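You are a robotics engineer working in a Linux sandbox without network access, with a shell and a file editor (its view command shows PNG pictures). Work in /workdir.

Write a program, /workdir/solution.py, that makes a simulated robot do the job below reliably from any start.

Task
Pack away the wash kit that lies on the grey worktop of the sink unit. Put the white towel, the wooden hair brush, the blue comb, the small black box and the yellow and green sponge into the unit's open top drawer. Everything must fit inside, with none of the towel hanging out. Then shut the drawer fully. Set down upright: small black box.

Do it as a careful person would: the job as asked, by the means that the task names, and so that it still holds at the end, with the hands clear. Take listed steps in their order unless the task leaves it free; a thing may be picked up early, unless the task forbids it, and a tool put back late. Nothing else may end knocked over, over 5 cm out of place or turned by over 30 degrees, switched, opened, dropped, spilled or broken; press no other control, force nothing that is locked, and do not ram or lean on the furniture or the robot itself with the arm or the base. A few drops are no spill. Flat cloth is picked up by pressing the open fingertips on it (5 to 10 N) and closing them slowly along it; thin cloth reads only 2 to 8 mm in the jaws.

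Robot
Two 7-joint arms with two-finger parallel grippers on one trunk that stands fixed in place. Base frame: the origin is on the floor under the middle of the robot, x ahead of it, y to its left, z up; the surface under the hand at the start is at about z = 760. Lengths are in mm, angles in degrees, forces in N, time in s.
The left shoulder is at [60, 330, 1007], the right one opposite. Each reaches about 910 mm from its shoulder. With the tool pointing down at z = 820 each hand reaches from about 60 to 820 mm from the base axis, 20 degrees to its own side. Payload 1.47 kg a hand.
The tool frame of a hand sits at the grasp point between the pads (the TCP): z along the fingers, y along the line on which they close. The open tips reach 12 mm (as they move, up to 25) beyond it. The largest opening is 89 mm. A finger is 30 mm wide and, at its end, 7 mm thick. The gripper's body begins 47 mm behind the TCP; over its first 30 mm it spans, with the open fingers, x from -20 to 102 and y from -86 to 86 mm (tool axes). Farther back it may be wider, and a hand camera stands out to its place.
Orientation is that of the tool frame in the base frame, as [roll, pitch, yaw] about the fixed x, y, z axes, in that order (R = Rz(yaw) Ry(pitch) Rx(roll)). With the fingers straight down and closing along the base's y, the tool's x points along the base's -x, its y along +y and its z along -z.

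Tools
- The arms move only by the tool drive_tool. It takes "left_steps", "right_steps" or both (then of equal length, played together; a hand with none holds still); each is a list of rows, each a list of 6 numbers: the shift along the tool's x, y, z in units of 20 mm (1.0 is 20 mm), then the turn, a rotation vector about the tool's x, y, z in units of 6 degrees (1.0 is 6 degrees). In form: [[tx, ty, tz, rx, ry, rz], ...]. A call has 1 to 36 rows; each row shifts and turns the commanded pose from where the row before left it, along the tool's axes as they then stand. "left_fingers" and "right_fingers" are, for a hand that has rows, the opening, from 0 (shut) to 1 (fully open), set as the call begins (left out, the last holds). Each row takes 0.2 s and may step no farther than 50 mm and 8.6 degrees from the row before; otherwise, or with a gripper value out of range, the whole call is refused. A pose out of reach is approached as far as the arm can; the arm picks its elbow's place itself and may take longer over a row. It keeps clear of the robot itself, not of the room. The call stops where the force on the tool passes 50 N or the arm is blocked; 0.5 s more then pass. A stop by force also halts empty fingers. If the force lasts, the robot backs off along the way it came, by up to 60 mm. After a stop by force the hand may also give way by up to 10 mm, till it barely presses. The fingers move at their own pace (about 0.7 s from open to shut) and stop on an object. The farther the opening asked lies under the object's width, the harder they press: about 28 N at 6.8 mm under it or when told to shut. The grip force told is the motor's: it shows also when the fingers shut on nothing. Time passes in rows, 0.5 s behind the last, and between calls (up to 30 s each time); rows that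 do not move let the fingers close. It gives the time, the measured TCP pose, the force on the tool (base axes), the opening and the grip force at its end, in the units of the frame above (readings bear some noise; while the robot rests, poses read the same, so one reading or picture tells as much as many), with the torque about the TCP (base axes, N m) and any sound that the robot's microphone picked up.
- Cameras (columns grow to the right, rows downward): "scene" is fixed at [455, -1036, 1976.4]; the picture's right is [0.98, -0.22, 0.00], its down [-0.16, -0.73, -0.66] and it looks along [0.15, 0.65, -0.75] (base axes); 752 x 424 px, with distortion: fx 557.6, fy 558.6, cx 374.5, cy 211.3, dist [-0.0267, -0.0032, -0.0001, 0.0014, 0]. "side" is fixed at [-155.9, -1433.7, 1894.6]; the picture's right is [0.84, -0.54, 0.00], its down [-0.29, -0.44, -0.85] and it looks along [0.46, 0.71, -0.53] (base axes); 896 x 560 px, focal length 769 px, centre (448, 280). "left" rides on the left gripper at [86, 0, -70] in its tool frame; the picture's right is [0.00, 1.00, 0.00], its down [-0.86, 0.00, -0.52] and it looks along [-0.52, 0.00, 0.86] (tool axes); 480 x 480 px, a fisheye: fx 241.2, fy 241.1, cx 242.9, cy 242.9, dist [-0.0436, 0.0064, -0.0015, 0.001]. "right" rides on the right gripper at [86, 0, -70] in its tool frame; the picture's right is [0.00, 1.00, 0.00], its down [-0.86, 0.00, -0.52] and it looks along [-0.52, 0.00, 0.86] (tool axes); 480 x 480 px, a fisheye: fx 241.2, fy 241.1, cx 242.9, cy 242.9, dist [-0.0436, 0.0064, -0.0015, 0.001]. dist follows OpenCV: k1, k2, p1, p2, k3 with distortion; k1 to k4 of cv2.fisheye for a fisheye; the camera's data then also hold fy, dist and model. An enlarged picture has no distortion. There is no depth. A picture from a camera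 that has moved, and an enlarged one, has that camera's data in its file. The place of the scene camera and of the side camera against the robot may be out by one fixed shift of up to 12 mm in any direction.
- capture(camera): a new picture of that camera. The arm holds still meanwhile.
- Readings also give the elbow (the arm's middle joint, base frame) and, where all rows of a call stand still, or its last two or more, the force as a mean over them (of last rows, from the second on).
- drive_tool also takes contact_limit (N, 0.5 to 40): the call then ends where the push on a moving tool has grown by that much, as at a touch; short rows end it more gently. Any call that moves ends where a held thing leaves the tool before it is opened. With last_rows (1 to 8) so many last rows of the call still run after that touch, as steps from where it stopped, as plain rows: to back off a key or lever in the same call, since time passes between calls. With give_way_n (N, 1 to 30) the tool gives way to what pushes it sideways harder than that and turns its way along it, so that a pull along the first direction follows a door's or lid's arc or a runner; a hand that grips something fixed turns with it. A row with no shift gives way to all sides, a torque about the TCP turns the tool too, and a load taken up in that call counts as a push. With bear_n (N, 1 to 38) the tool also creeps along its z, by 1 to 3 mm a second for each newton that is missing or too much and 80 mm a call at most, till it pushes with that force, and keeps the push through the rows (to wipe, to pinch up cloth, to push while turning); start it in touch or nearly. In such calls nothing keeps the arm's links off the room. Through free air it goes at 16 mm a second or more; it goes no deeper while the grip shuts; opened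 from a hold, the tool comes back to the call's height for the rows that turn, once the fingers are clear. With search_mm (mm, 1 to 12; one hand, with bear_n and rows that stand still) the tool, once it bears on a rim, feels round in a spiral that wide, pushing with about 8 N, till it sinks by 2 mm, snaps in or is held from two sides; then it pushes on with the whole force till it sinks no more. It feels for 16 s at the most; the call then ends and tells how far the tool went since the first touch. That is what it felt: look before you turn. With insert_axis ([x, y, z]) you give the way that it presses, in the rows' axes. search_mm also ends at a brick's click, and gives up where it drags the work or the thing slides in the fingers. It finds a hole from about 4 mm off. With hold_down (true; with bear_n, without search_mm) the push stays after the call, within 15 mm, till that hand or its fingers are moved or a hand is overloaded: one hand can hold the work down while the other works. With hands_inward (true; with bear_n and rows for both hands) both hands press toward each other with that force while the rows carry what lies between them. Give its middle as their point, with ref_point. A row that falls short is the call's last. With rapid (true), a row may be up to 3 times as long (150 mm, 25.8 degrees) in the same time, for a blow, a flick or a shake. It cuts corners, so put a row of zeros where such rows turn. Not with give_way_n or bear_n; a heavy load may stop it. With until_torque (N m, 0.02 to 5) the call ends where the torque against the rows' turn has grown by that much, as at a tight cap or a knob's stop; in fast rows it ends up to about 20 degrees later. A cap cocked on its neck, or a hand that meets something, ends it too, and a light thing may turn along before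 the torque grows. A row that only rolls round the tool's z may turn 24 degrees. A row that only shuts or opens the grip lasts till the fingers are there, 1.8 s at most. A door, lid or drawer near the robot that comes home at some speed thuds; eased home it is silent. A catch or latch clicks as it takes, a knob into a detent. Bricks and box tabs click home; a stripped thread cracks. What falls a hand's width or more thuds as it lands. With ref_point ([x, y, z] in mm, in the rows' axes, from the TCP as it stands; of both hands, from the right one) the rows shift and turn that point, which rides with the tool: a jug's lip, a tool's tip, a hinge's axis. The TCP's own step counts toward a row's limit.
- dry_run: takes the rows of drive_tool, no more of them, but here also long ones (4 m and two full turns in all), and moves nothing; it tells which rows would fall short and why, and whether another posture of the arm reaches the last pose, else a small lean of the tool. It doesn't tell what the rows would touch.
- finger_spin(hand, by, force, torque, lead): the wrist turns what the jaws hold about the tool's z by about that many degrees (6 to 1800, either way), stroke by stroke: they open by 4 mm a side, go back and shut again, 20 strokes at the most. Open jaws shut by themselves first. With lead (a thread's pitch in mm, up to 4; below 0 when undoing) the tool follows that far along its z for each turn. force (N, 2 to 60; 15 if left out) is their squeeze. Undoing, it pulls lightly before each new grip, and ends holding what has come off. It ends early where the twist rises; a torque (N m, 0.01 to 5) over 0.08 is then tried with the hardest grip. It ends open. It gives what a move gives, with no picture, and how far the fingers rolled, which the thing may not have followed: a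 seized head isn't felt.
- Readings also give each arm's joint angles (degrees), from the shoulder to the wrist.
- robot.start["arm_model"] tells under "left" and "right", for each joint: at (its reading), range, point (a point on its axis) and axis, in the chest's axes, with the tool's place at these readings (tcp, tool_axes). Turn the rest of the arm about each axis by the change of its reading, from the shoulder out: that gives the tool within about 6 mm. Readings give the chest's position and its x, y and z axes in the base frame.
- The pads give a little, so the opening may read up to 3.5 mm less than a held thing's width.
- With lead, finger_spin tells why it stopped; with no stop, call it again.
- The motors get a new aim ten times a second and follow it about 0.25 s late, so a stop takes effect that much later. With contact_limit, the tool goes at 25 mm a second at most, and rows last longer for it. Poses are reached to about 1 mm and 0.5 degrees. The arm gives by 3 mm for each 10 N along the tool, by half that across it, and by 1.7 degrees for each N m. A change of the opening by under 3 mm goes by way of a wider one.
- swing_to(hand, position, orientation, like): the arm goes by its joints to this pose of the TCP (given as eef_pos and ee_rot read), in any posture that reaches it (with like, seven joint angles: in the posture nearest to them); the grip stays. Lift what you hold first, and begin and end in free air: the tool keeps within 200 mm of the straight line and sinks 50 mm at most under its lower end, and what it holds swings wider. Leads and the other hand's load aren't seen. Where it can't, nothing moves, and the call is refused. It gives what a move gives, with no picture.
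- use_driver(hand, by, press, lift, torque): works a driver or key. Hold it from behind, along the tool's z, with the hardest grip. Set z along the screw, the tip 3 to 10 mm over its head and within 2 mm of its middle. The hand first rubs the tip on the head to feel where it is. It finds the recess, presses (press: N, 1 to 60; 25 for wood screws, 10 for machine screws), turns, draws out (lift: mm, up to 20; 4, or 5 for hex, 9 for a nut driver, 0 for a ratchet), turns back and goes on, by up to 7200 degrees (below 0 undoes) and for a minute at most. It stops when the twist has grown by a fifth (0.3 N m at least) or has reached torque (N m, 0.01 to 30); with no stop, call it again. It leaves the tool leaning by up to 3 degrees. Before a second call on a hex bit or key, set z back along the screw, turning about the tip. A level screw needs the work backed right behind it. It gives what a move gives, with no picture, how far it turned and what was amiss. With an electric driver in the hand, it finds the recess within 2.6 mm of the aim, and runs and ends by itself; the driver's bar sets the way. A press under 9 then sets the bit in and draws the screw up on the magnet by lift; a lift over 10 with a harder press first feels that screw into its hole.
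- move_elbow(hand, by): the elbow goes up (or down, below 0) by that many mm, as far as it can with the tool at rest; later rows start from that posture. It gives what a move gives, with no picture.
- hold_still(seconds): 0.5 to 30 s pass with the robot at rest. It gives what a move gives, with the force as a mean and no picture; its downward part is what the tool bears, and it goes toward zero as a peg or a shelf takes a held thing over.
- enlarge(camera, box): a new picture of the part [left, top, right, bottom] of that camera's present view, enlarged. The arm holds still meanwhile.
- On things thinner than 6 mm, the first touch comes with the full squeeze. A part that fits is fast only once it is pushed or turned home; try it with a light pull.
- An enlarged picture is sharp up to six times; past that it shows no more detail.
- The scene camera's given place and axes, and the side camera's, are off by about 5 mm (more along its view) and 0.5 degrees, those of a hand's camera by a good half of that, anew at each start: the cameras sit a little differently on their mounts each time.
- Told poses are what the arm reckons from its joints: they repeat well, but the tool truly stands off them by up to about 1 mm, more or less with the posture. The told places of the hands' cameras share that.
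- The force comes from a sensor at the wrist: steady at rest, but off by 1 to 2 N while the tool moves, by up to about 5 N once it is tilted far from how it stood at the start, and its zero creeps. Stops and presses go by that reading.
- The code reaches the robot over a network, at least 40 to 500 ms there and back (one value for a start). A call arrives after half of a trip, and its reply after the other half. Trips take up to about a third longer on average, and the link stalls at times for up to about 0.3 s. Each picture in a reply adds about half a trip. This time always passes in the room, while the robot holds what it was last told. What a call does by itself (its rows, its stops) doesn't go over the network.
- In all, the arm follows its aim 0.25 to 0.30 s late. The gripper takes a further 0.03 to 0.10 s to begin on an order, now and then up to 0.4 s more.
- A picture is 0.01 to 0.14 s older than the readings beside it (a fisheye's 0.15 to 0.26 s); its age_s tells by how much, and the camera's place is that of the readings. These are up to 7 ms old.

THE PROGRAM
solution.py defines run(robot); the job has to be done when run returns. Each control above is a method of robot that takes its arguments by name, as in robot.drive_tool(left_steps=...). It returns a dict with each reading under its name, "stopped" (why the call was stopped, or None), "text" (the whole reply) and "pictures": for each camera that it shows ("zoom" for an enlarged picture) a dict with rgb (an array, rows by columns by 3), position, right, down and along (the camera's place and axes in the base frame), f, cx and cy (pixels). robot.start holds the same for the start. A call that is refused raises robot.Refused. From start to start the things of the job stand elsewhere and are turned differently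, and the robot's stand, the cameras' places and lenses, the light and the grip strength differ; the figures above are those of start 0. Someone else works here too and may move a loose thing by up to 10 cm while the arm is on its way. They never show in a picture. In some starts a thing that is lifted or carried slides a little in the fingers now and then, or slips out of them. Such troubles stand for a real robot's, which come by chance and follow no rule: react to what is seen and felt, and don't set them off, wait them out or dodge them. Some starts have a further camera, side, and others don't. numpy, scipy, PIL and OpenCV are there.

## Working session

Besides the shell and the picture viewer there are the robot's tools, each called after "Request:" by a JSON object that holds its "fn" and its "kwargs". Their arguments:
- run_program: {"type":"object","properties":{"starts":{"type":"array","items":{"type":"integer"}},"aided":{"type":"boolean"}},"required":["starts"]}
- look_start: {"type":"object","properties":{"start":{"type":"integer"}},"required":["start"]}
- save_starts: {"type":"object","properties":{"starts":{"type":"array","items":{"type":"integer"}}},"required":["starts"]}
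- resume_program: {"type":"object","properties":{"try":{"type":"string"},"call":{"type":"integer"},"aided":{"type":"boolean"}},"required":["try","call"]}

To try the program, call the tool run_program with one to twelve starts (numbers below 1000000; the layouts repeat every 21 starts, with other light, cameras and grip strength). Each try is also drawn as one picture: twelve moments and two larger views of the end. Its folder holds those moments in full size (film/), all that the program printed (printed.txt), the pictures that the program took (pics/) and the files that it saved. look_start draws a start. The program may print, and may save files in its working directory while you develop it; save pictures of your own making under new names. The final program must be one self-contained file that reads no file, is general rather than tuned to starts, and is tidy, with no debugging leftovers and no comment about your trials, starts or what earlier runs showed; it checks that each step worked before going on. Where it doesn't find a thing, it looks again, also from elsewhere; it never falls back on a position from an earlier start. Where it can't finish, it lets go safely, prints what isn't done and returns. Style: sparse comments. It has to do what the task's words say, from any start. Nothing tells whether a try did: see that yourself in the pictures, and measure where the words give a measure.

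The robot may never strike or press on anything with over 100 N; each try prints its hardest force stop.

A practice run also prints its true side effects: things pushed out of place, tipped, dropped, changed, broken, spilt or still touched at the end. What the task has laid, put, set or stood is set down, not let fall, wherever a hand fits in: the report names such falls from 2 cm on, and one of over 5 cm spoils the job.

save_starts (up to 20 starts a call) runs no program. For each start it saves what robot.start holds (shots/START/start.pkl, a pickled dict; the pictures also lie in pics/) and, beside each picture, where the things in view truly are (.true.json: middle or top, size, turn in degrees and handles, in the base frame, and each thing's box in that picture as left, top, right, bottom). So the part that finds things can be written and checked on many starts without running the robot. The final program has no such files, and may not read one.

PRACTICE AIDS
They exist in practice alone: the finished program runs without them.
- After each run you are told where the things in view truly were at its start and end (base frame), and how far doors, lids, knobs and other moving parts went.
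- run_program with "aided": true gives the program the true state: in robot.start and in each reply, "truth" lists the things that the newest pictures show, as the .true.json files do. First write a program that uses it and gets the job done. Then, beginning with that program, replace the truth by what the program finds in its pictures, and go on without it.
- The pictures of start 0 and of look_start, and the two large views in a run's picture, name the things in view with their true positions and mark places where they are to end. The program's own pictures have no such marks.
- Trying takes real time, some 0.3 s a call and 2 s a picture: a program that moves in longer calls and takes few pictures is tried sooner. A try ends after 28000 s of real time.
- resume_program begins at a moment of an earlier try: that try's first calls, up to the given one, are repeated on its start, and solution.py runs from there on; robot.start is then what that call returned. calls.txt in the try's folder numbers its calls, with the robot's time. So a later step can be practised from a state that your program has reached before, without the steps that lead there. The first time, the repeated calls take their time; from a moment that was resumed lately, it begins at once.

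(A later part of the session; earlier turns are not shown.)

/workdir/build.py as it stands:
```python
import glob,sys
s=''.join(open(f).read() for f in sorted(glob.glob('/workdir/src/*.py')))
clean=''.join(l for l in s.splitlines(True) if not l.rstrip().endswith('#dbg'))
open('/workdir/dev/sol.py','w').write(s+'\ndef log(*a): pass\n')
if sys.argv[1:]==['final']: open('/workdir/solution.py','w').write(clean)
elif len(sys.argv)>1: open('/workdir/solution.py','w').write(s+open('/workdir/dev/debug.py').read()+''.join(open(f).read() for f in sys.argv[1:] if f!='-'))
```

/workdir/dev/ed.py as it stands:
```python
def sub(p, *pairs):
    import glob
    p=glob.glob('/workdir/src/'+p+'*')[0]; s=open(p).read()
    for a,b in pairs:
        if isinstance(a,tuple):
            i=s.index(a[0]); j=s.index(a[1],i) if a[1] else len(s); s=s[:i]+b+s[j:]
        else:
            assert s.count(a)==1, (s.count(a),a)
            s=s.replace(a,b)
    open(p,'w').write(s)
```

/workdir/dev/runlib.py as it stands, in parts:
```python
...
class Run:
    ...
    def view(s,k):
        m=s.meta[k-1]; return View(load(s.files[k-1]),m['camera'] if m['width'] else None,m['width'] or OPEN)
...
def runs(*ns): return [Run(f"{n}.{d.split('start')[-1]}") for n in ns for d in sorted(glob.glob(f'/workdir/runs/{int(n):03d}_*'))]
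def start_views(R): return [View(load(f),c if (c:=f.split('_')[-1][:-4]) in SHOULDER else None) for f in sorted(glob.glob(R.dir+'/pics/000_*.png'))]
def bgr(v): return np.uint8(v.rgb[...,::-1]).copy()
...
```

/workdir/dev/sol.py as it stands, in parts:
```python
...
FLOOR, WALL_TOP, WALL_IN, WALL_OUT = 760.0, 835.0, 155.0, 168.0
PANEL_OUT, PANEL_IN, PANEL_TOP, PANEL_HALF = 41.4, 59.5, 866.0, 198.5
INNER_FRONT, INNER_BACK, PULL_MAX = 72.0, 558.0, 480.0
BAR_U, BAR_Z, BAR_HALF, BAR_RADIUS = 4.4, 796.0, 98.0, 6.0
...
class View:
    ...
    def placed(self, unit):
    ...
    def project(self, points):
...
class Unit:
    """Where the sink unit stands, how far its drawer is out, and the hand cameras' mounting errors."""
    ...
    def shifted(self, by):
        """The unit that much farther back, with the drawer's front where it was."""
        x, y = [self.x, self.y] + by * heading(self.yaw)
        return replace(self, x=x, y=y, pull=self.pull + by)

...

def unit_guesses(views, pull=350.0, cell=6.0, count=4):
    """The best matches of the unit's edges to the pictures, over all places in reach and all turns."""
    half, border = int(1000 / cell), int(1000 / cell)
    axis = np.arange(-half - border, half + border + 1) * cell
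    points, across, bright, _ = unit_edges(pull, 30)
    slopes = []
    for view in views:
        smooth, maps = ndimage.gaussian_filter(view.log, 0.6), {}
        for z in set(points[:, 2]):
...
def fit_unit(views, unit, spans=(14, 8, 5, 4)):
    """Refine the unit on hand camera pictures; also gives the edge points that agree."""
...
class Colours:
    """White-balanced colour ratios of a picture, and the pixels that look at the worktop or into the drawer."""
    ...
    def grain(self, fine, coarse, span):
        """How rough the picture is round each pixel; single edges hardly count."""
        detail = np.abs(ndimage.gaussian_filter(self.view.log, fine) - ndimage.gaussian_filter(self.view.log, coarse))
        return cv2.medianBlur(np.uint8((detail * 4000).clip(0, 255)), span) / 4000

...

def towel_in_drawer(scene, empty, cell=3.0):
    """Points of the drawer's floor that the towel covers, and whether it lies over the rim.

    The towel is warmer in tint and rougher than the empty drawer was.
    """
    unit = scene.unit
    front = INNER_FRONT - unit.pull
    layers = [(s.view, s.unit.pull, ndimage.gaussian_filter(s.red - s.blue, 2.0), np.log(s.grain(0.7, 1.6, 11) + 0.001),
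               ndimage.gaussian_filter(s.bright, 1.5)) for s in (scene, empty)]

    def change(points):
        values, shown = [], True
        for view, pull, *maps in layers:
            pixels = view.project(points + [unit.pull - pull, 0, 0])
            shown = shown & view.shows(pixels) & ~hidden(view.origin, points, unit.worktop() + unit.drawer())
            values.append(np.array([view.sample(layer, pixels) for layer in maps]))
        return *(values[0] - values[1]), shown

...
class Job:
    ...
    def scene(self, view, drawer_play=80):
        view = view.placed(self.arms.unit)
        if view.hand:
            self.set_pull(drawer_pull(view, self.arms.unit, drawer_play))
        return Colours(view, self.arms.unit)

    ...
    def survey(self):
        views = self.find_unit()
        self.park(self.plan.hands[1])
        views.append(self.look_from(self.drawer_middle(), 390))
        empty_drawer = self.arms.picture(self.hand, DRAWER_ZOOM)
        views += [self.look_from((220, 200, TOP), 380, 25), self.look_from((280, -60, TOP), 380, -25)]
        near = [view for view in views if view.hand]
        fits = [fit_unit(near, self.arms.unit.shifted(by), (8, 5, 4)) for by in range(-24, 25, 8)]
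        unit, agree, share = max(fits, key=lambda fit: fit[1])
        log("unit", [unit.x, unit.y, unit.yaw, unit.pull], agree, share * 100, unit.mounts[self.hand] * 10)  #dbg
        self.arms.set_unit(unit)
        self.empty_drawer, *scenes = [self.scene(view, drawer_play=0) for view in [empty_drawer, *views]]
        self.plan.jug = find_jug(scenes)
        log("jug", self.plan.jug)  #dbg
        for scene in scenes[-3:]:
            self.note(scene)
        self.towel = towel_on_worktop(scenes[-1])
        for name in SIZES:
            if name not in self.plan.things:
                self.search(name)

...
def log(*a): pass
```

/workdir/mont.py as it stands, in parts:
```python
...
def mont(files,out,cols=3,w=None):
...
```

```bash
cd /workdir/dev; python3 - <<'E'
from ed import sub
sub('70',('''        log("box up", plan.box_up)  #dbg
''','''        log("box up", plan.box_up)  #dbg
        self.label_misses += plan.box_up is None and box.stands
        if plan.box_up is None and self.label_misses < 3:
            self.fallen.add("box")
'''),
('''        self.towel, self.empty_drawer, self.label_sought = np.zeros((0, 2)), None, None
''','''        self.towel, self.empty_drawer = np.zeros((0, 2)), None
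        self.label_sought, self.label_misses = None, 0
'''))
sub('60',('''            if thing.name == "comb" and may_shift and not thing.in_drawer:
''','''            if thing.name == "box" and self.box_up is None and thing.in_drawer:
                stages = fetch + stages  # its label is easier to read on the worktop
            elif thing.name == "comb" and may_shift and not thing.in_drawer:
'''))
E
cd ..; python3 build.py; for d in runs/0{1,2,3}*; do [ -f $d/log.txt ] && echo "$d $(grep ' unit ' $d/log.txt | sed 's/^ *[0-9.]* unit//' | tr '\n' '|' | cut -c1-110)"; done | awk '{print}' | tail -110
```

```text
runs/012_start11  (603 64 45 349) 399 85| (607 68 45 350) 687 81 (4.8 4.6 -62 2.7 -1.6 -0.7)|
runs/012_start12  (572 -381 -0.0 349) 383 79| (577 -381 -0.1 350) 609 79 (0.1 35 27 -0.3 -0.3 -0.4)|
runs/012_start13  (623 -384 -0.0 349) 323 78| (629 -380 -0.2 351) 505 74 (18 -0.5 35 0.4 1.2 0.3)|
runs/012_start17  (604 68 45 350) 302 70| (606 69 45 350) 592 74 (3.0 12 -5.8 2.9 1.6 -2.4)|
runs/012_start19  (623 -382 0.1 349) 274 66| (628 -380 0.1 351) 474 69 (16 0.9 27 0.4 -1.0 0.2)|
runs/012_start4  (605 65 45 349) 416 91| (605 69 45 351) 708 86 (30 4.5 -21 -0.7 0.7 -4.1)|
runs/012_start5  (602 65 45 350) 391 83| (604 68 45 351) 692 82 (12 9.0 -15 2.2 -2.3 -2.6)|
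runs/012_start6  (604 66 45 349) 365 85| (605 69 45 350) 671 84 (20 10 -40 0.6 -1.1 -2.8)|
runs/012_start8  (602 66 45 350) 374 86| (607 67 45 351) 667 83 (14 7.0 6.7 1.4 0.9 0.4)|
runs/013_start12  (572 -381 -0.0 349) 383 79| (577 -381 -0.2 350) 592 77 (2.0 34 30 -0.3 -0.1 -0.6)|
runs/013_start17  (604 68 45 350) 302 70| (606 69 45 350) 595 74 (0.6 13 -3.7 2.5 1.6 -2.1)|
runs/013_start4  (606 65 45 349) 416 91| (605 69 45 351) 710 87 (26 7.9 -17 -0.8 0.4 -2.9)|
runs/016_start0  (575 -381 0.0 349) 344 76| (577 -382 -0.2 351) 577 79 (-3.6 22 -39 2.2 1.7 -2.3)|
runs/016_start12  (572 -381 -0.0 349) 383 79| (577 -381 -0.1 350) 595 77 (1.2 34 28 -0.4 -0.0 -0.2)|
runs/016_start4  (606 65 45 349) 416 91| (604 69 45 351) 706 86 (40 7.2 -24 -1.2 1.4 -5.2)|
runs/019_start43  (606 66 45 351) 399 88| (606 69 45 351) 712 88 (31 -14 9.8 -1.2 -4.2 -1.4)|
runs/019_start45  (483 625 90 351) 298 84| (480 627 90 352) 528 83 (20 -10 -9.7 -1.6 -0.6 -0.1)|
runs/019_start50  (605 65 45 351) 329 81| (606 68 45 351) 617 81 (33 -17 71 -0.3 -0.8 1.9)|
runs/019_start53  (604 65 45 350) 411 88| (607 67 45 351) 720 87 (7.7 6.5 34 2.7 -2.3 0.5)|
runs/019_start55  (625 -383 -0.3 351) 341 79| (628 -380 -0.0 352) 575 81 (32 -1.3 17 0.4 -1.5 2.4)|
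runs/019_start59  (605 70 45 349) 418 93| (606 68 45 350) 725 89 (11 18 3.2 0.3 -0.1 -0.0)|
runs/020_start44  (604 69 45 351) 351 78| (605 70 45 351) 633 78 (4.8 -1.6 51 0.8 1.7 -1.9)|
runs/020_start55  (625 -383 -0.3 351) 341 79| (628 -379 0.0 352) 578 81 (35 -1.7 16 0.3 -1.2 3.0)|
runs/021_start60  (602 66 45 350) 388 89| (606 68 45 351) 699 86 (14 9.9 25 2.6 -2.2 -3.0)|
runs/021_start61  (622 -381 0.3 349) 289 73| (627 -379 0.0 350) 417 63 (5.4 19 29 2.4 -1.3 0.3)|
runs/022_start60  (602 66 45 350) 388 89| (606 68 45 351) 712 88 (17 16 25 2.3 -2.2 -3.9)|
runs/022_start61  (622 -381 0.3 349) 289 73| (625 -379 0.2 348) 393 59 (6.8 20 35 1.6 -1.1 1.4)|
runs/022_start66  (479 641 90 366) 325 85| (480 642 90 365) 551 78 (22 17 19 1.6 -3.4 -0.7)|
runs/023_start53  (604 65 45 350) 411 88| (607 67 45 351) 698 84 (8.5 5.2 32 3.6 -2.6 -0.9)|
runs/023_start65  (606 67 45 350) 424 90| (606 69 45 351) 726 87 (-2.8 11 -43 1.0 0.0 -4.1)|
runs/023_start68  (605 66 45 350) 418 88| (608 69 45 351) 728 86 (-0.5 14 -11 3.3 -2.7 1.2)|
runs/023_start69  (603 67 45 350) 392 84| (605 69 45 351) 715 85 (14 16 4.2 3.0 0.6 -0.1)|
runs/023_start70  (605 68 45 350) 422 89| (607 69 45 351) 742 88 (-8.9 -1.1 -35 1.1 -1.7 -2.1)|
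runs/023_start72  (604 66 45 350) 419 91| (607 70 45 351) 726 87 (0.4 11 -33 2.3 -0.8 0.2)|
runs/023_start73  (603 67 45 350) 404 87| (607 69 45 351) 684 82 (-4.3 -15 32 2.4 0.4 0.3)|
runs/023_start75  (575 -382 0.0 351) 379 86| (579 -381 -0.1 352) 599 83 (4.0 2.8 26 0.5 2.6 -0.7)|
runs/023_start77  (608 64 45 350) 388 87| (607 68 45 350) 652 82 (29 -13 21 -0.1 -0.7 -1.4)|
runs/023_start78  (604 67 45 351) 398 86| (608 70 45 351) 669 81 (-18 -15 57 -2.0 0.5 1.8)|
runs/023_start79  (605 66 45 350) 401 88| (607 69 45 351) 701 85 (-9.8 0.3 -3.2 2.0 -0.8 3.2)|
runs/023_start82  (626 -383 -0.1 350) 383 78| (628 -381 -0.1 351) 587 76 (22 2.7 36 -0.0 -0.4 1.4)|
runs/025_start108  (481 617 90 341) 301 83| (481 617 90 341) 526 78 (2.2 21 -13 2.3 -0.2 -1.7)|
runs/025_start110  (606 70 45 352) 317 75| (608 72 45 353) 606 75 (-9.8 19 -56 2.7 -3.0 -0.6)|
runs/026_start117  (575 -381 0.0 349) 363 79| (577 -380 -0.1 350) 574 79 (7.1 -7.8 14 -1.2 1.0 -1.4)|
runs/026_start118  (629 -384 0.1 351) 354 80| (627 -381 0.0 351) 583 81 (16 -9.0 -8.5 -0.6 0.4 0.2)|
runs/026_start119  (607 66 45 349) 381 81| (608 70 45 350) 692 83 (43 15 -40 1.5 -2.1 0.0)|
runs/026_start120  (603 70 45 351) 375 88| (606 69 45 351) 693 87 (-10.0 17 -2.5 -0.3 -0.0 -2.1)|
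runs/026_start121  (603 66 45 350) 401 94| (607 67 45 351) 722 90 (12 32 2.1 1.3 -1.5 0.6)|
runs/026_start122  (607 68 45 349) 392 88| (605 70 45 350) 682 85 (4.9 -7.1 -24 1.5 1.3 -2.6)|
runs/026_start123  (602 64 45 350) 391 88| (605 69 45 351) 685 84 (15 25 -47 -0.6 -4.8 3.3)|
runs/026_start124  (623 -384 -0.0 350) 364 83| (628 -380 -0.0 352) 583 83 (30 -13 40 -2.0 -1.9 0.8)|
runs/026_start125  (606 67 45 350) 363 85| (606 69 45 350) 644 82 (5.2 -8.5 -59 0.5 -1.9 -2.8)|
runs/026_start129  (476 630 90 353) 277 75| (480 629 90 352) 526 79 (-1.1 19 56 2.3 1.8 -0.1)|
runs/026_start131  (607 68 45 349) 370 76| (606 68 45 350) 627 74 (-4.9 -3.7 22 -1.3 0.6 1.2)|
runs/026_start150  (481 626 90 351) 324 93| (480 627 90 352) 581 90 (-1.3 14 -42 0.5 -1.1 -3.6)|
runs/027_start0  (575 -381 0.0 349) 344 76| (577 -382 -0.2 351) 573 78 (-2.3 24 -40 2.0 1.8 -2.3)|
runs/027_start1  (602 64 45 349) 393 85| (605 68 45 350) 687 83 (0.8 13 1.2 3.1 -3.1 3.3)|
runs/027_start3  (480 624 90 351) 319 84| (480 628 90 351) 581 85 (21 33 -10 2.7 -3.1 -0.8)|
runs/027_start5  (602 65 45 350) 391 83| (604 68 45 352) 697 82 (14 10 -15 2.2 -2.2 -2.4)|
runs/028_start119  (607 66 45 349) 381 81| (608 69 45 350) 700 84 (41 16 -42 1.6 -2.1 -0.7)|
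runs/028_start123  (602 64 45 350) 391 88| (605 69 45 351) 694 86 (24 27 -45 -0.7 -4.3 3.1)|
runs/028_start150  (481 626 90 351) 324 93| (480 627 90 352) 587 91 (0.2 15 -43 0.3 -0.9 -2.8)|
runs/028_start73  (603 67 45 350) 404 87| (607 69 45 351) 684 82 (-1.9 -10.0 32 2.1 0.6 -0.3)|
runs/031_start23  (604 68 45 350) 397 93| (606 69 45 351) 688 87 (-4.6 15 54 2.4 -0.3 2.7)|
runs/031_start24  (478 630 90 353) 298 82| (481 648 90 371) 513 80 (10 2.1 46 1.0 -0.4 -1.5)|
runs/031_start33  (576 -380 0.2 349) 384 84| (578 -381 -0.1 350) 602 81 (7.3 16 -72 0.1 2.6 -1.1)|
```

```bash
cd /workdir/dev; cat > /tmp/uf.py <<'E'
from runlib import *
for r in ('31.24','22.66','25.108','26.129','22.61'):
    R=Run(r); u0=Unit(*R.meta[0]['unit']); near=[v for v in start_views(R) if v.hand]+[R.view(k) for k in (1,3,4)]
    print(r, 'start', np.round([u0.x,u0.y,u0.pull]))
    for by in range(-24,25,8):
        u,a,s=fit_unit(near,u0.shifted(by),(8,5,4)); print('  ',by,np.round([u.x,u.y,u.pull],1),a,round(s,2), np.round(u.mounts['left'],1))
E
PYTHONPATH=.:/tmp:$PYTHONPATH python3 /tmp/uf.py; python3 runlib.py 31.24 3 1 3 4
```

```text
31.24 start [478. 630. 353.]
   -24 [481.2 607.9 331.2] 443 0.72 [ 0.7  0.2  4.3  0.1 -0.  -0.2]
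   -16 [481.3 617.9 341.3] 447 0.73 [ 0.8  0.1  4.2  0.1 -0.  -0.2]
   -8 [481.3 618.1 341.5] 461 0.74 [ 0.7  0.1  4.3  0.1 -0.  -0.2]
   0 [481.2 628.5 352.1] 501 0.8 [ 1.3  0.7  3.9  0.1  0.  -0.1]
   8 [481.3 628.5 352.1] 501 0.8 [ 1.3  0.7  3.8  0.1  0.  -0.1]
   16 [481.5 647.8 371. ] 509 0.79 [ 1.   0.2  4.6  0.1 -0.  -0.2]
   24 [481.5 647.8 371. ] 514 0.8 [ 1.   0.2  4.6  0.1 -0.  -0.2]
22.66 start [479. 641. 366.]
   -24 [479.9 618.2 341.7] 517 0.74 [ 2.2  1.8  1.8  0.2 -0.3 -0.1]
   -16 [480.1 628.2 351.7] 599 0.86 [ 2.9  2.3  1.6  0.1 -0.3 -0.1]
   -8 [480.1 628.2 351.7] 597 0.86 [ 2.9  2.3  1.6  0.1 -0.3 -0.1]
   0 [479.9 641.8 365.2] 551 0.78 [ 2.2  1.7  1.9  0.2 -0.3 -0.1]
   8 [480.  648.1 371.5] 543 0.75 [ 2.3  1.9  1.9  0.1 -0.3 -0.1]
   16 [480.  656.9 380.3] 520 0.72 [ 2.4  1.9  1.9  0.1 -0.3 -0.1]
   24 [479.9 663.4 386.7] 539 0.73 [ 2.2  1.8  2.   0.2 -0.3 -0.1]
25.108 start [481. 617. 341.]
   -24 [480.6 585.8 309.9] 494 0.78 [ 0.1  2.  -1.3  0.2 -0.  -0.2]
   -16 [480.7 603.2 327.3] 519 0.79 [ 0.3  2.2 -1.3  0.2 -0.  -0.2]
   -8 [480.6 607.7 331.7] 508 0.77 [ 0.2  2.1 -1.2  0.2 -0.  -0.2]
   0 [480.7 616.9 341. ] 526 0.78 [ 0.2  2.1 -1.3  0.2 -0.  -0.2]
   8 [480.7 627.3 351.2] 603 0.91 [-0.   1.8 -1.1  0.3 -0.  -0.2]
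   16 [480.7 627.3 351.2] 605 0.91 [-0.   1.8 -1.1  0.2 -0.  -0.2]
   24 [480.8 648.  372.2] 588 0.85 [ 0.4  2.7 -1.3  0.2 -0.  -0.2]
26.129 start [476. 630. 353.]
   -24 [478.1 601.7 326.3] 327 0.5 [-0.1  2.1  2.   0.1  0.3 -0.2]
   -16 [480.  615.3 338.7] 420 0.64 [-0.5  1.8  5.7  0.2  0.1 -0. ]
   -8 [478.5 621.1 345.5] 361 0.54 [-0.2  2.   2.6  0.1  0.3 -0.1]
   0 [480.1 628.6 351.9] 524 0.79 [ 0.   1.9  5.7  0.2  0.2 -0. ]
   8 [480.  628.7 352. ] 526 0.79 [-0.1  1.9  5.6  0.2  0.2 -0. ]
   16 [479.4 651.9 375.8] 418 0.62 [-0.7  1.5  3.8  0.2  0.2 -0. ]
   24 [479.5 652.2 376.3] 419 0.62 [-0.5  1.5  3.1  0.2  0.2 -0.1]
22.61 start [ 622. -381.  349.]
   -24 [ 592.8 -378.7  315.3] 380 0.58 [ 1.5 -0.   0.9 -0.1 -0.   0. ]
   -16 [ 607.2 -378.7  329.6] 353 0.53 [ 1.6  0.4  0.   0.1 -0.1 -0.1]
   -8 [ 618.9 -378.6  341.6] 361 0.54 [ 1.6 -0.2  1.2 -0.1 -0.   0.1]
   0 [ 625.4 -378.9  348.3] 393 0.59 [ 1.6  0.5  0.1  0.  -0.1 -0.2]
   8 [ 628.9 -378.7  351.3] 481 0.72 [ 1.9  0.6 -0.6  0.1 -0.1 -0.1]
   16 [ 628.9 -378.7  351.4] 473 0.71 [ 1.8  0.4 -0.5  0.1 -0.1 -0.1]
   24 [ 650.  -378.4  372.3] 440 0.64 [ 1.6  0.6 -0.8  0.1 -0.2 -0.2]
```

View /workdir/pics/m.png

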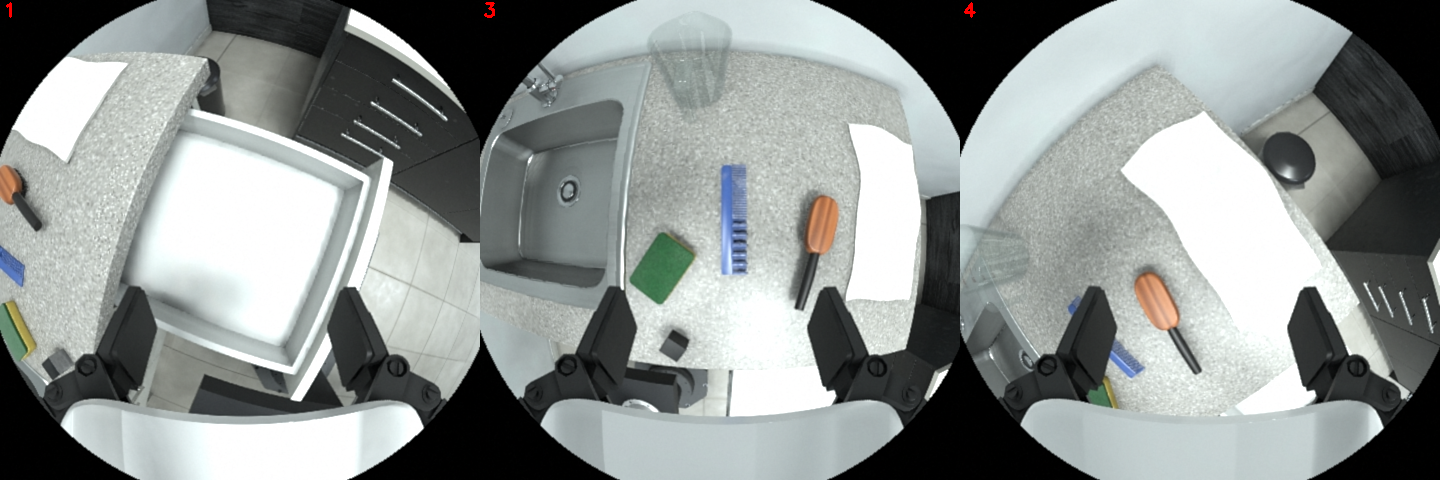

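```bash
cd /workdir/dev; cp sol.py /tmp/sol_old.py; python3 - <<'E'
from ed import sub
sub('10',("INNER_FRONT, INNER_BACK, PULL_MAX = 72.0, 558.0, 480.0","INNER_FRONT, INNER_BACK, PULL_USUAL, PULL_MAX = 72.0, 558.0, 350.0, 480.0"))
sub('30',("def unit_guesses(views, pull=350.0,","def unit_guesses(views, pull=PULL_USUAL,"))
sub('70',('''        fits = [fit_unit(near, self.arms.unit.shifted(by), (8, 5, 4)) for by in range(-24, 25, 8)]
        unit, agree, share = max(fits, key=lambda fit: fit[1])
''','''        fits = [fit_unit(near, self.arms.unit.shifted(by), (8, 5, 4)) for by in range(-24, 25, 8)]
        unit, agree, share = max(fits, key=lambda fit: fit[1] * (1.2 if abs(fit[0].pull - PULL_USUAL) < 5 else 1))
'''))
sub('45',('''def towel_in_drawer(scene, empty, cell=3.0):''','''def warmth(scene):
    """Red against blue; overexposed pixels count as the drawer's plain white."""
    warm = scene.red - scene.blue
    burnt = ndimage.gaussian_filter(scene.view.rgb.max(2), 1.5) > 247
    plain = scene.area & ~burnt & (scene.bright > np.median(scene.bright[scene.area & ~burnt]))
    return ndimage.gaussian_filter(np.where(burnt, np.median(warm[plain]), warm), 2.0)


def towel_in_drawer(scene, empty, cell=3.0):'''),
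('''    layers = [(s.view, s.unit.pull, ndimage.gaussian_filter(s.red - s.blue, 2.0), np.log(s.grain(0.7, 1.6, 11) + 0.001),
               ndimage.gaussian_filter(s.bright, 1.5)) for s in (scene, empty)]
''','''    layers = [(s.view, s.unit.pull, warmth(s), np.log(s.grain(0.7, 1.6, 11) + 0.001), ndimage.gaussian_filter(s.bright, 1.5))
              for s in (scene, empty)]
'''))
E
cd ..; python3 build.py; cd dev; cat > t_heap.py <<'E'
from runlib import *
import sol_old
ims=[]
for R in runs(*map(int,sys.argv[1:])):
    L=[l for l in open(R.dir+'/log.txt') if ' heap ' in l]
    for l in L:
        t=float(l.split()[0]); ks=[k+1 for k,m in enumerate(R.meta) if abs((m['clock'] or 0)-t)<0.06 and k<len(R.files)]
        if not ks: continue
        k=ks[-1]
        try: s,e=R.scene(k),Colours(R.view(2).placed(R.unit(5)),R.unit(5))
        except Exception as x: print(R.name,k,x); continue
        h0,o0=sol_old.towel_in_drawer(s,e); h1,o1=towel_in_drawer(s,e)
        burnt=(e.view.rgb.max(2)>250)[e.area].mean(),(s.view.rgb.max(2)>250)[s.area].mean()
        diff=abs(len(h0)-len(h1))>0.15*max(len(h0),len(h1)) or o0 or o1
        if diff or max(burnt)>0.1: print(R.name,k,len(h0)*9//1000,o0,len(h1)*9//1000,o1,np.round(burnt,2),'*' if diff else '',flush=True)
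        if diff:
            im=bgr(s.view)
            for h,c in ((h0,(0,0,255)),(h1,(0,160,0))):
                m=np.zeros(im.shape[:2],np.uint8)
                for p in s.view.project(np.c_[h,np.full(len(h),FLOOR+2)]): cv2.circle(m,tuple(np.int32(p).tolist()),3,1,-1)
                cv2.drawContours(im,cv2.findContours(m,cv2.RETR_EXTERNAL,cv2.CHAIN_APPROX_NONE)[0],-1,c,2)
            im=cv2.resize(im,(300,300)); cv2.putText(im,f'{R.name} {k} {int(o0)}{int(o1)}',(3,16),0,.55,(0,0,255),2); ims.append(im)
mont(ims[:30],'/workdir/pics/m.png',5)
E
sed -i 's/^import sol_old/sys.path.append("\/tmp"); import sol_old/' t_heap.py; time python3 t_heap.py 19 20 21 22 23 25 26 27 28 31
```

```text
23.72 9 18 False 18 False [0.01 0.1 ] 
23.78 32 17 False 13 False [0.03 0.12] *
25.110 9 15 False 15 False [0.   0.16] 
26.119 8 19 False 18 False [0.   0.11] 
26.123 34 37 False 29 True [0.   0.12] *
26.125 8 21 False 21 False [0.16 0.08] 
26.125 9 15 False 16 False [0.16 0.  ] 
26.125 30 15 False 17 False [0.16 0.  ] 
31.23 8 34 True 22 False [0.14 0.07] *
31.23 80 36 True 29 False [0.14 0.02] *
31.23 82 36 True 28 False [0.14 0.06] *
31.23 84 30 False 42 True [0.14 0.11] *
31.24 8 1 False 0 False [0.41 0.3 ] *
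31.24 65 41 True 23 True [0.41 0.24] *
31.24 67 5 False 5 False [0.41 0.3 ] 
real	0m38.757s
user	1m1.088s
sys	0m0.439s
```

View /workdir/pics/m.png

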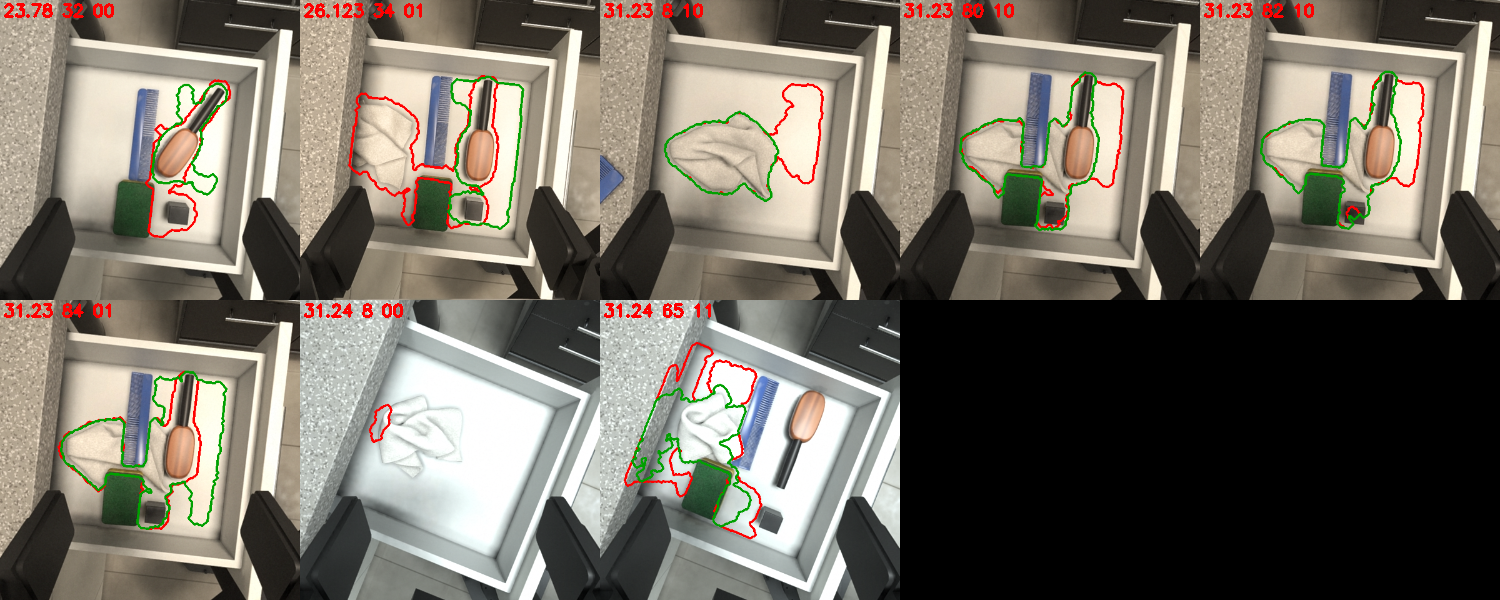

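```bash
cd /workdir; grep -l "heap.*True" runs/*/log.txt; grep "heap.*True" runs/*/log.txt | cut -c1-120; cat dev/x_short.py; cd dev; ./L 31.24 150 | sed -n 14,24p
```

```text
runs/031_start23/log.txt
runs/031_start24/log.txt
runs/031_start23/log.txt: 72.3 heap 34 ((-257 -136) (25 86)) True
runs/031_start23/log.txt:490.1 heap 36 ((-260 -151) (34 143)) True
runs/031_start23/log.txt:498.3 heap 36 ((-257 -151) (34 146)) True
runs/031_start24/log.txt:506.6 heap 41 ((-208 -151) (56 149)) True

def run(robot):
    job = Job(robot); log_start(job); A = job.arms
    A.set_unit(Unit(605.41, 68.9, 44.867, 350.9))
    h = "left"
    def show(tag): print(tag, A.reading["clock"], _fmt(A.measured(h)), _fmt(A.reading[h + "_joint angles"]), _fmt(A.reading[h + "_elbow"]))
    sh = A.shoulder(h)
    az = A.azimuth(h, A.aim[h])
    A.move(h, [raised(A.aim[h], 100), np.r_[sh[:2] + 430 * heading(az), 1150, az, 0, 0]]); show("rest")
    j = A.reading[h + "_joint angles"]
    like = [-(az + A.unit.yaw), 10, 0, 90, 0, 85, 0]
    try:
        A.reading = robot.swing_to(hand=h, position=A.reading[h + "_eef_pos"], orientation=A.reading[h + "_ee_rot"], like=like)
        print(A.reading["text"][-200:])
    except robot.Refused as e: print("refused", e)
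    show("swung")
    for w in ([-191, -85, 960, -90, 5, 0], [156, 149, 1166, -50, 31, 0], [359, 87, 1032, -101, 40, 0], [-100, 150, 1150, -90, 31, 0], [-191, -85, 960, -90, 5, 0], [100, 250, 1050, 0, 0, 0], [-191, -85, 960, -90, 5, 0]):
        A.move(h, [np.array(w, float)]); show("w")
 75.7 towel carried (-76 -1.1 812 0.0 35 -0.2) 48 (-0.8 0.3 1.3) None
 83.6 towel patch 42 39
 83.6 towel left 0.0
 87.4 heap 1.3 ((-13 -37) (14 32)) False
 92.0 seen#9 brush(237 51 -15) e2.3 d(-2 -1 -2) | comb(241 187 182) e3.6 d(2 -1 -1)
 95.5 move brush (226 54 942 -15 5.0 0.0) 75 12 (-211 -85 792 -90 5.0 0.0) 5
105.9 grip brush (-0.3 -0.4 -1.5 0.3 0.1 0.0) 49 28 (-0.3 0.4 0.0)
113.6 carried (-212 -85 830 -90 5.1 -0.1) 49 28 (-0.0 0.3 -0.6) None
113.6 held brush (1.9 0.7 -2.1) tilt 0
118.7 lower -1.7 (0.2 0.2 0.3) 49 stopped in row 8 (left hand): the force on the tool changed by as much
122.2 seen#12 brush(-211 -100 270) e2.7 d(0 -2 -1)
```

```bash
cd /workdir/dev; cat > /tmp/cr.py <<'E'
from runlib import *
ims=[]
for r,k in (('31.24',8),('31.23',8),('26.125',8),('25.110',9),('22.61',8),('19.43',8)):
    R=Run(r); 
    t=[float(l.split()[0]) for l in open(R.dir+'/log.txt') if ' heap ' in l][0]
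    k=[k+1 for k,m in enumerate(R.meta) if abs((m['clock'] or 0)-t)<0.06][-1]
    s,e=R.scene(k),Colours(R.view(2).placed(R.unit(5)),R.unit(5))
    def crease(x):
        L=x.view.log
        return ndimage.gaussian_filter(np.abs(ndimage.gaussian_filter(L,1.5)-ndimage.gaussian_filter(L,3.0)),3)
    def crease2(x):
        L=ndimage.gaussian_filter(x.view.log,1.3)
        return ndimage.grey_closing(L,size=(13,13))-L
    ims.append(cv2.resize(bgr(s.view),(300,300)))
    for m,sc in ((crease(s)-crease(e),0.01),(crease2(s)-crease2(e),0.06),(s.bright-e.bright,0.4),((s.red-s.blue)-(e.red-e.blue),0.1)):
        ims.append(cv2.resize(cv2.applyColorMap(np.uint8((m/sc*128+128).clip(0,255)),cv2.COLORMAP_JET),(300,300),interpolation=cv2.INTER_AREA))
mont(ims,'/workdir/pics/m.png',5)
E
PYTHONPATH=.:/tmp:$PYTHONPATH python3 /tmp/cr.py
```

```text
Traceback (most recent call last):
  File "/tmp/cr.py", line 5, in <module>
    t=[float(l.split()[0]) for l in open(R.dir+'/log.txt') if ' heap ' in l][0]
      ~~~~~~~~~~~~~~~~~~~~~~~~~~~~~~~~~~~~~~~~~~~~~~~~~~~~~~~~~~~~~~~~~~~~~~^^^
IndexError: list index out of range
```

View /workdir/pics/m.png

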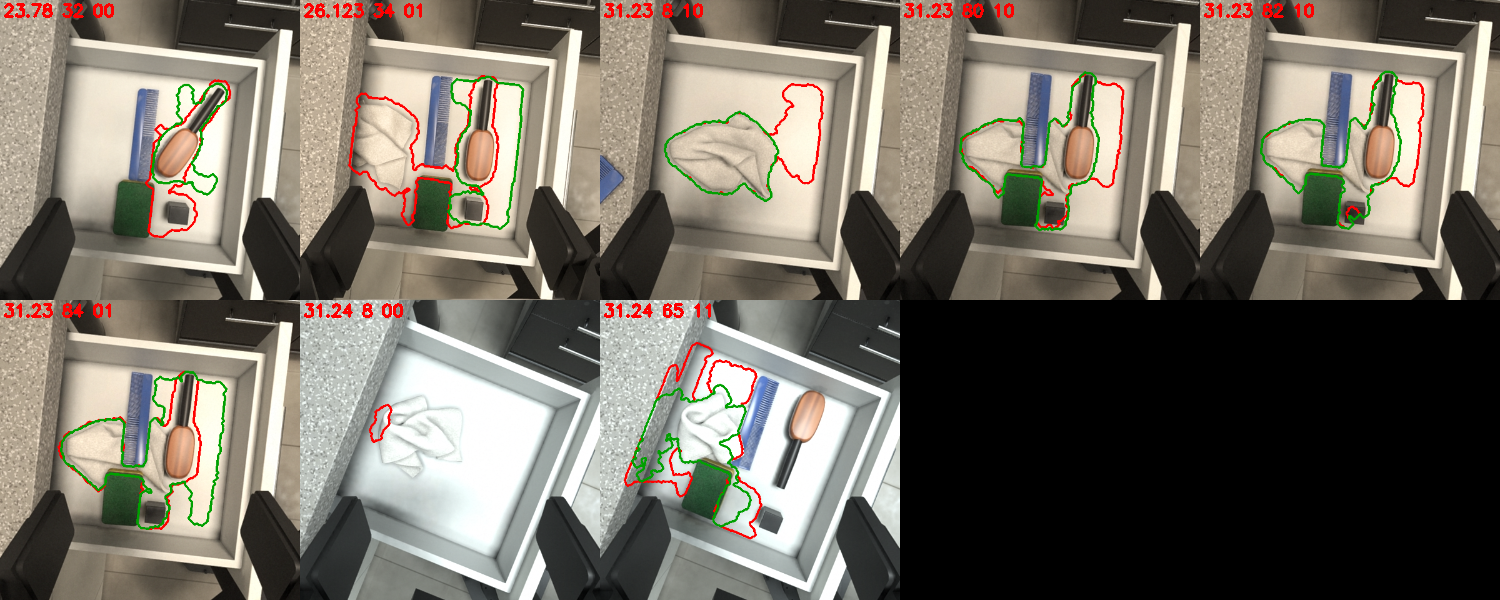

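```bash
cd /workdir/dev; sed -i "s/('19.43',8)/('26.124',8)/; s/('22.61',8)/('26.131',8)/" /tmp/cr.py; PYTHONPATH=.:/tmp:$PYTHONPATH python3 /tmp/cr.py
```

```text
(no output)
```

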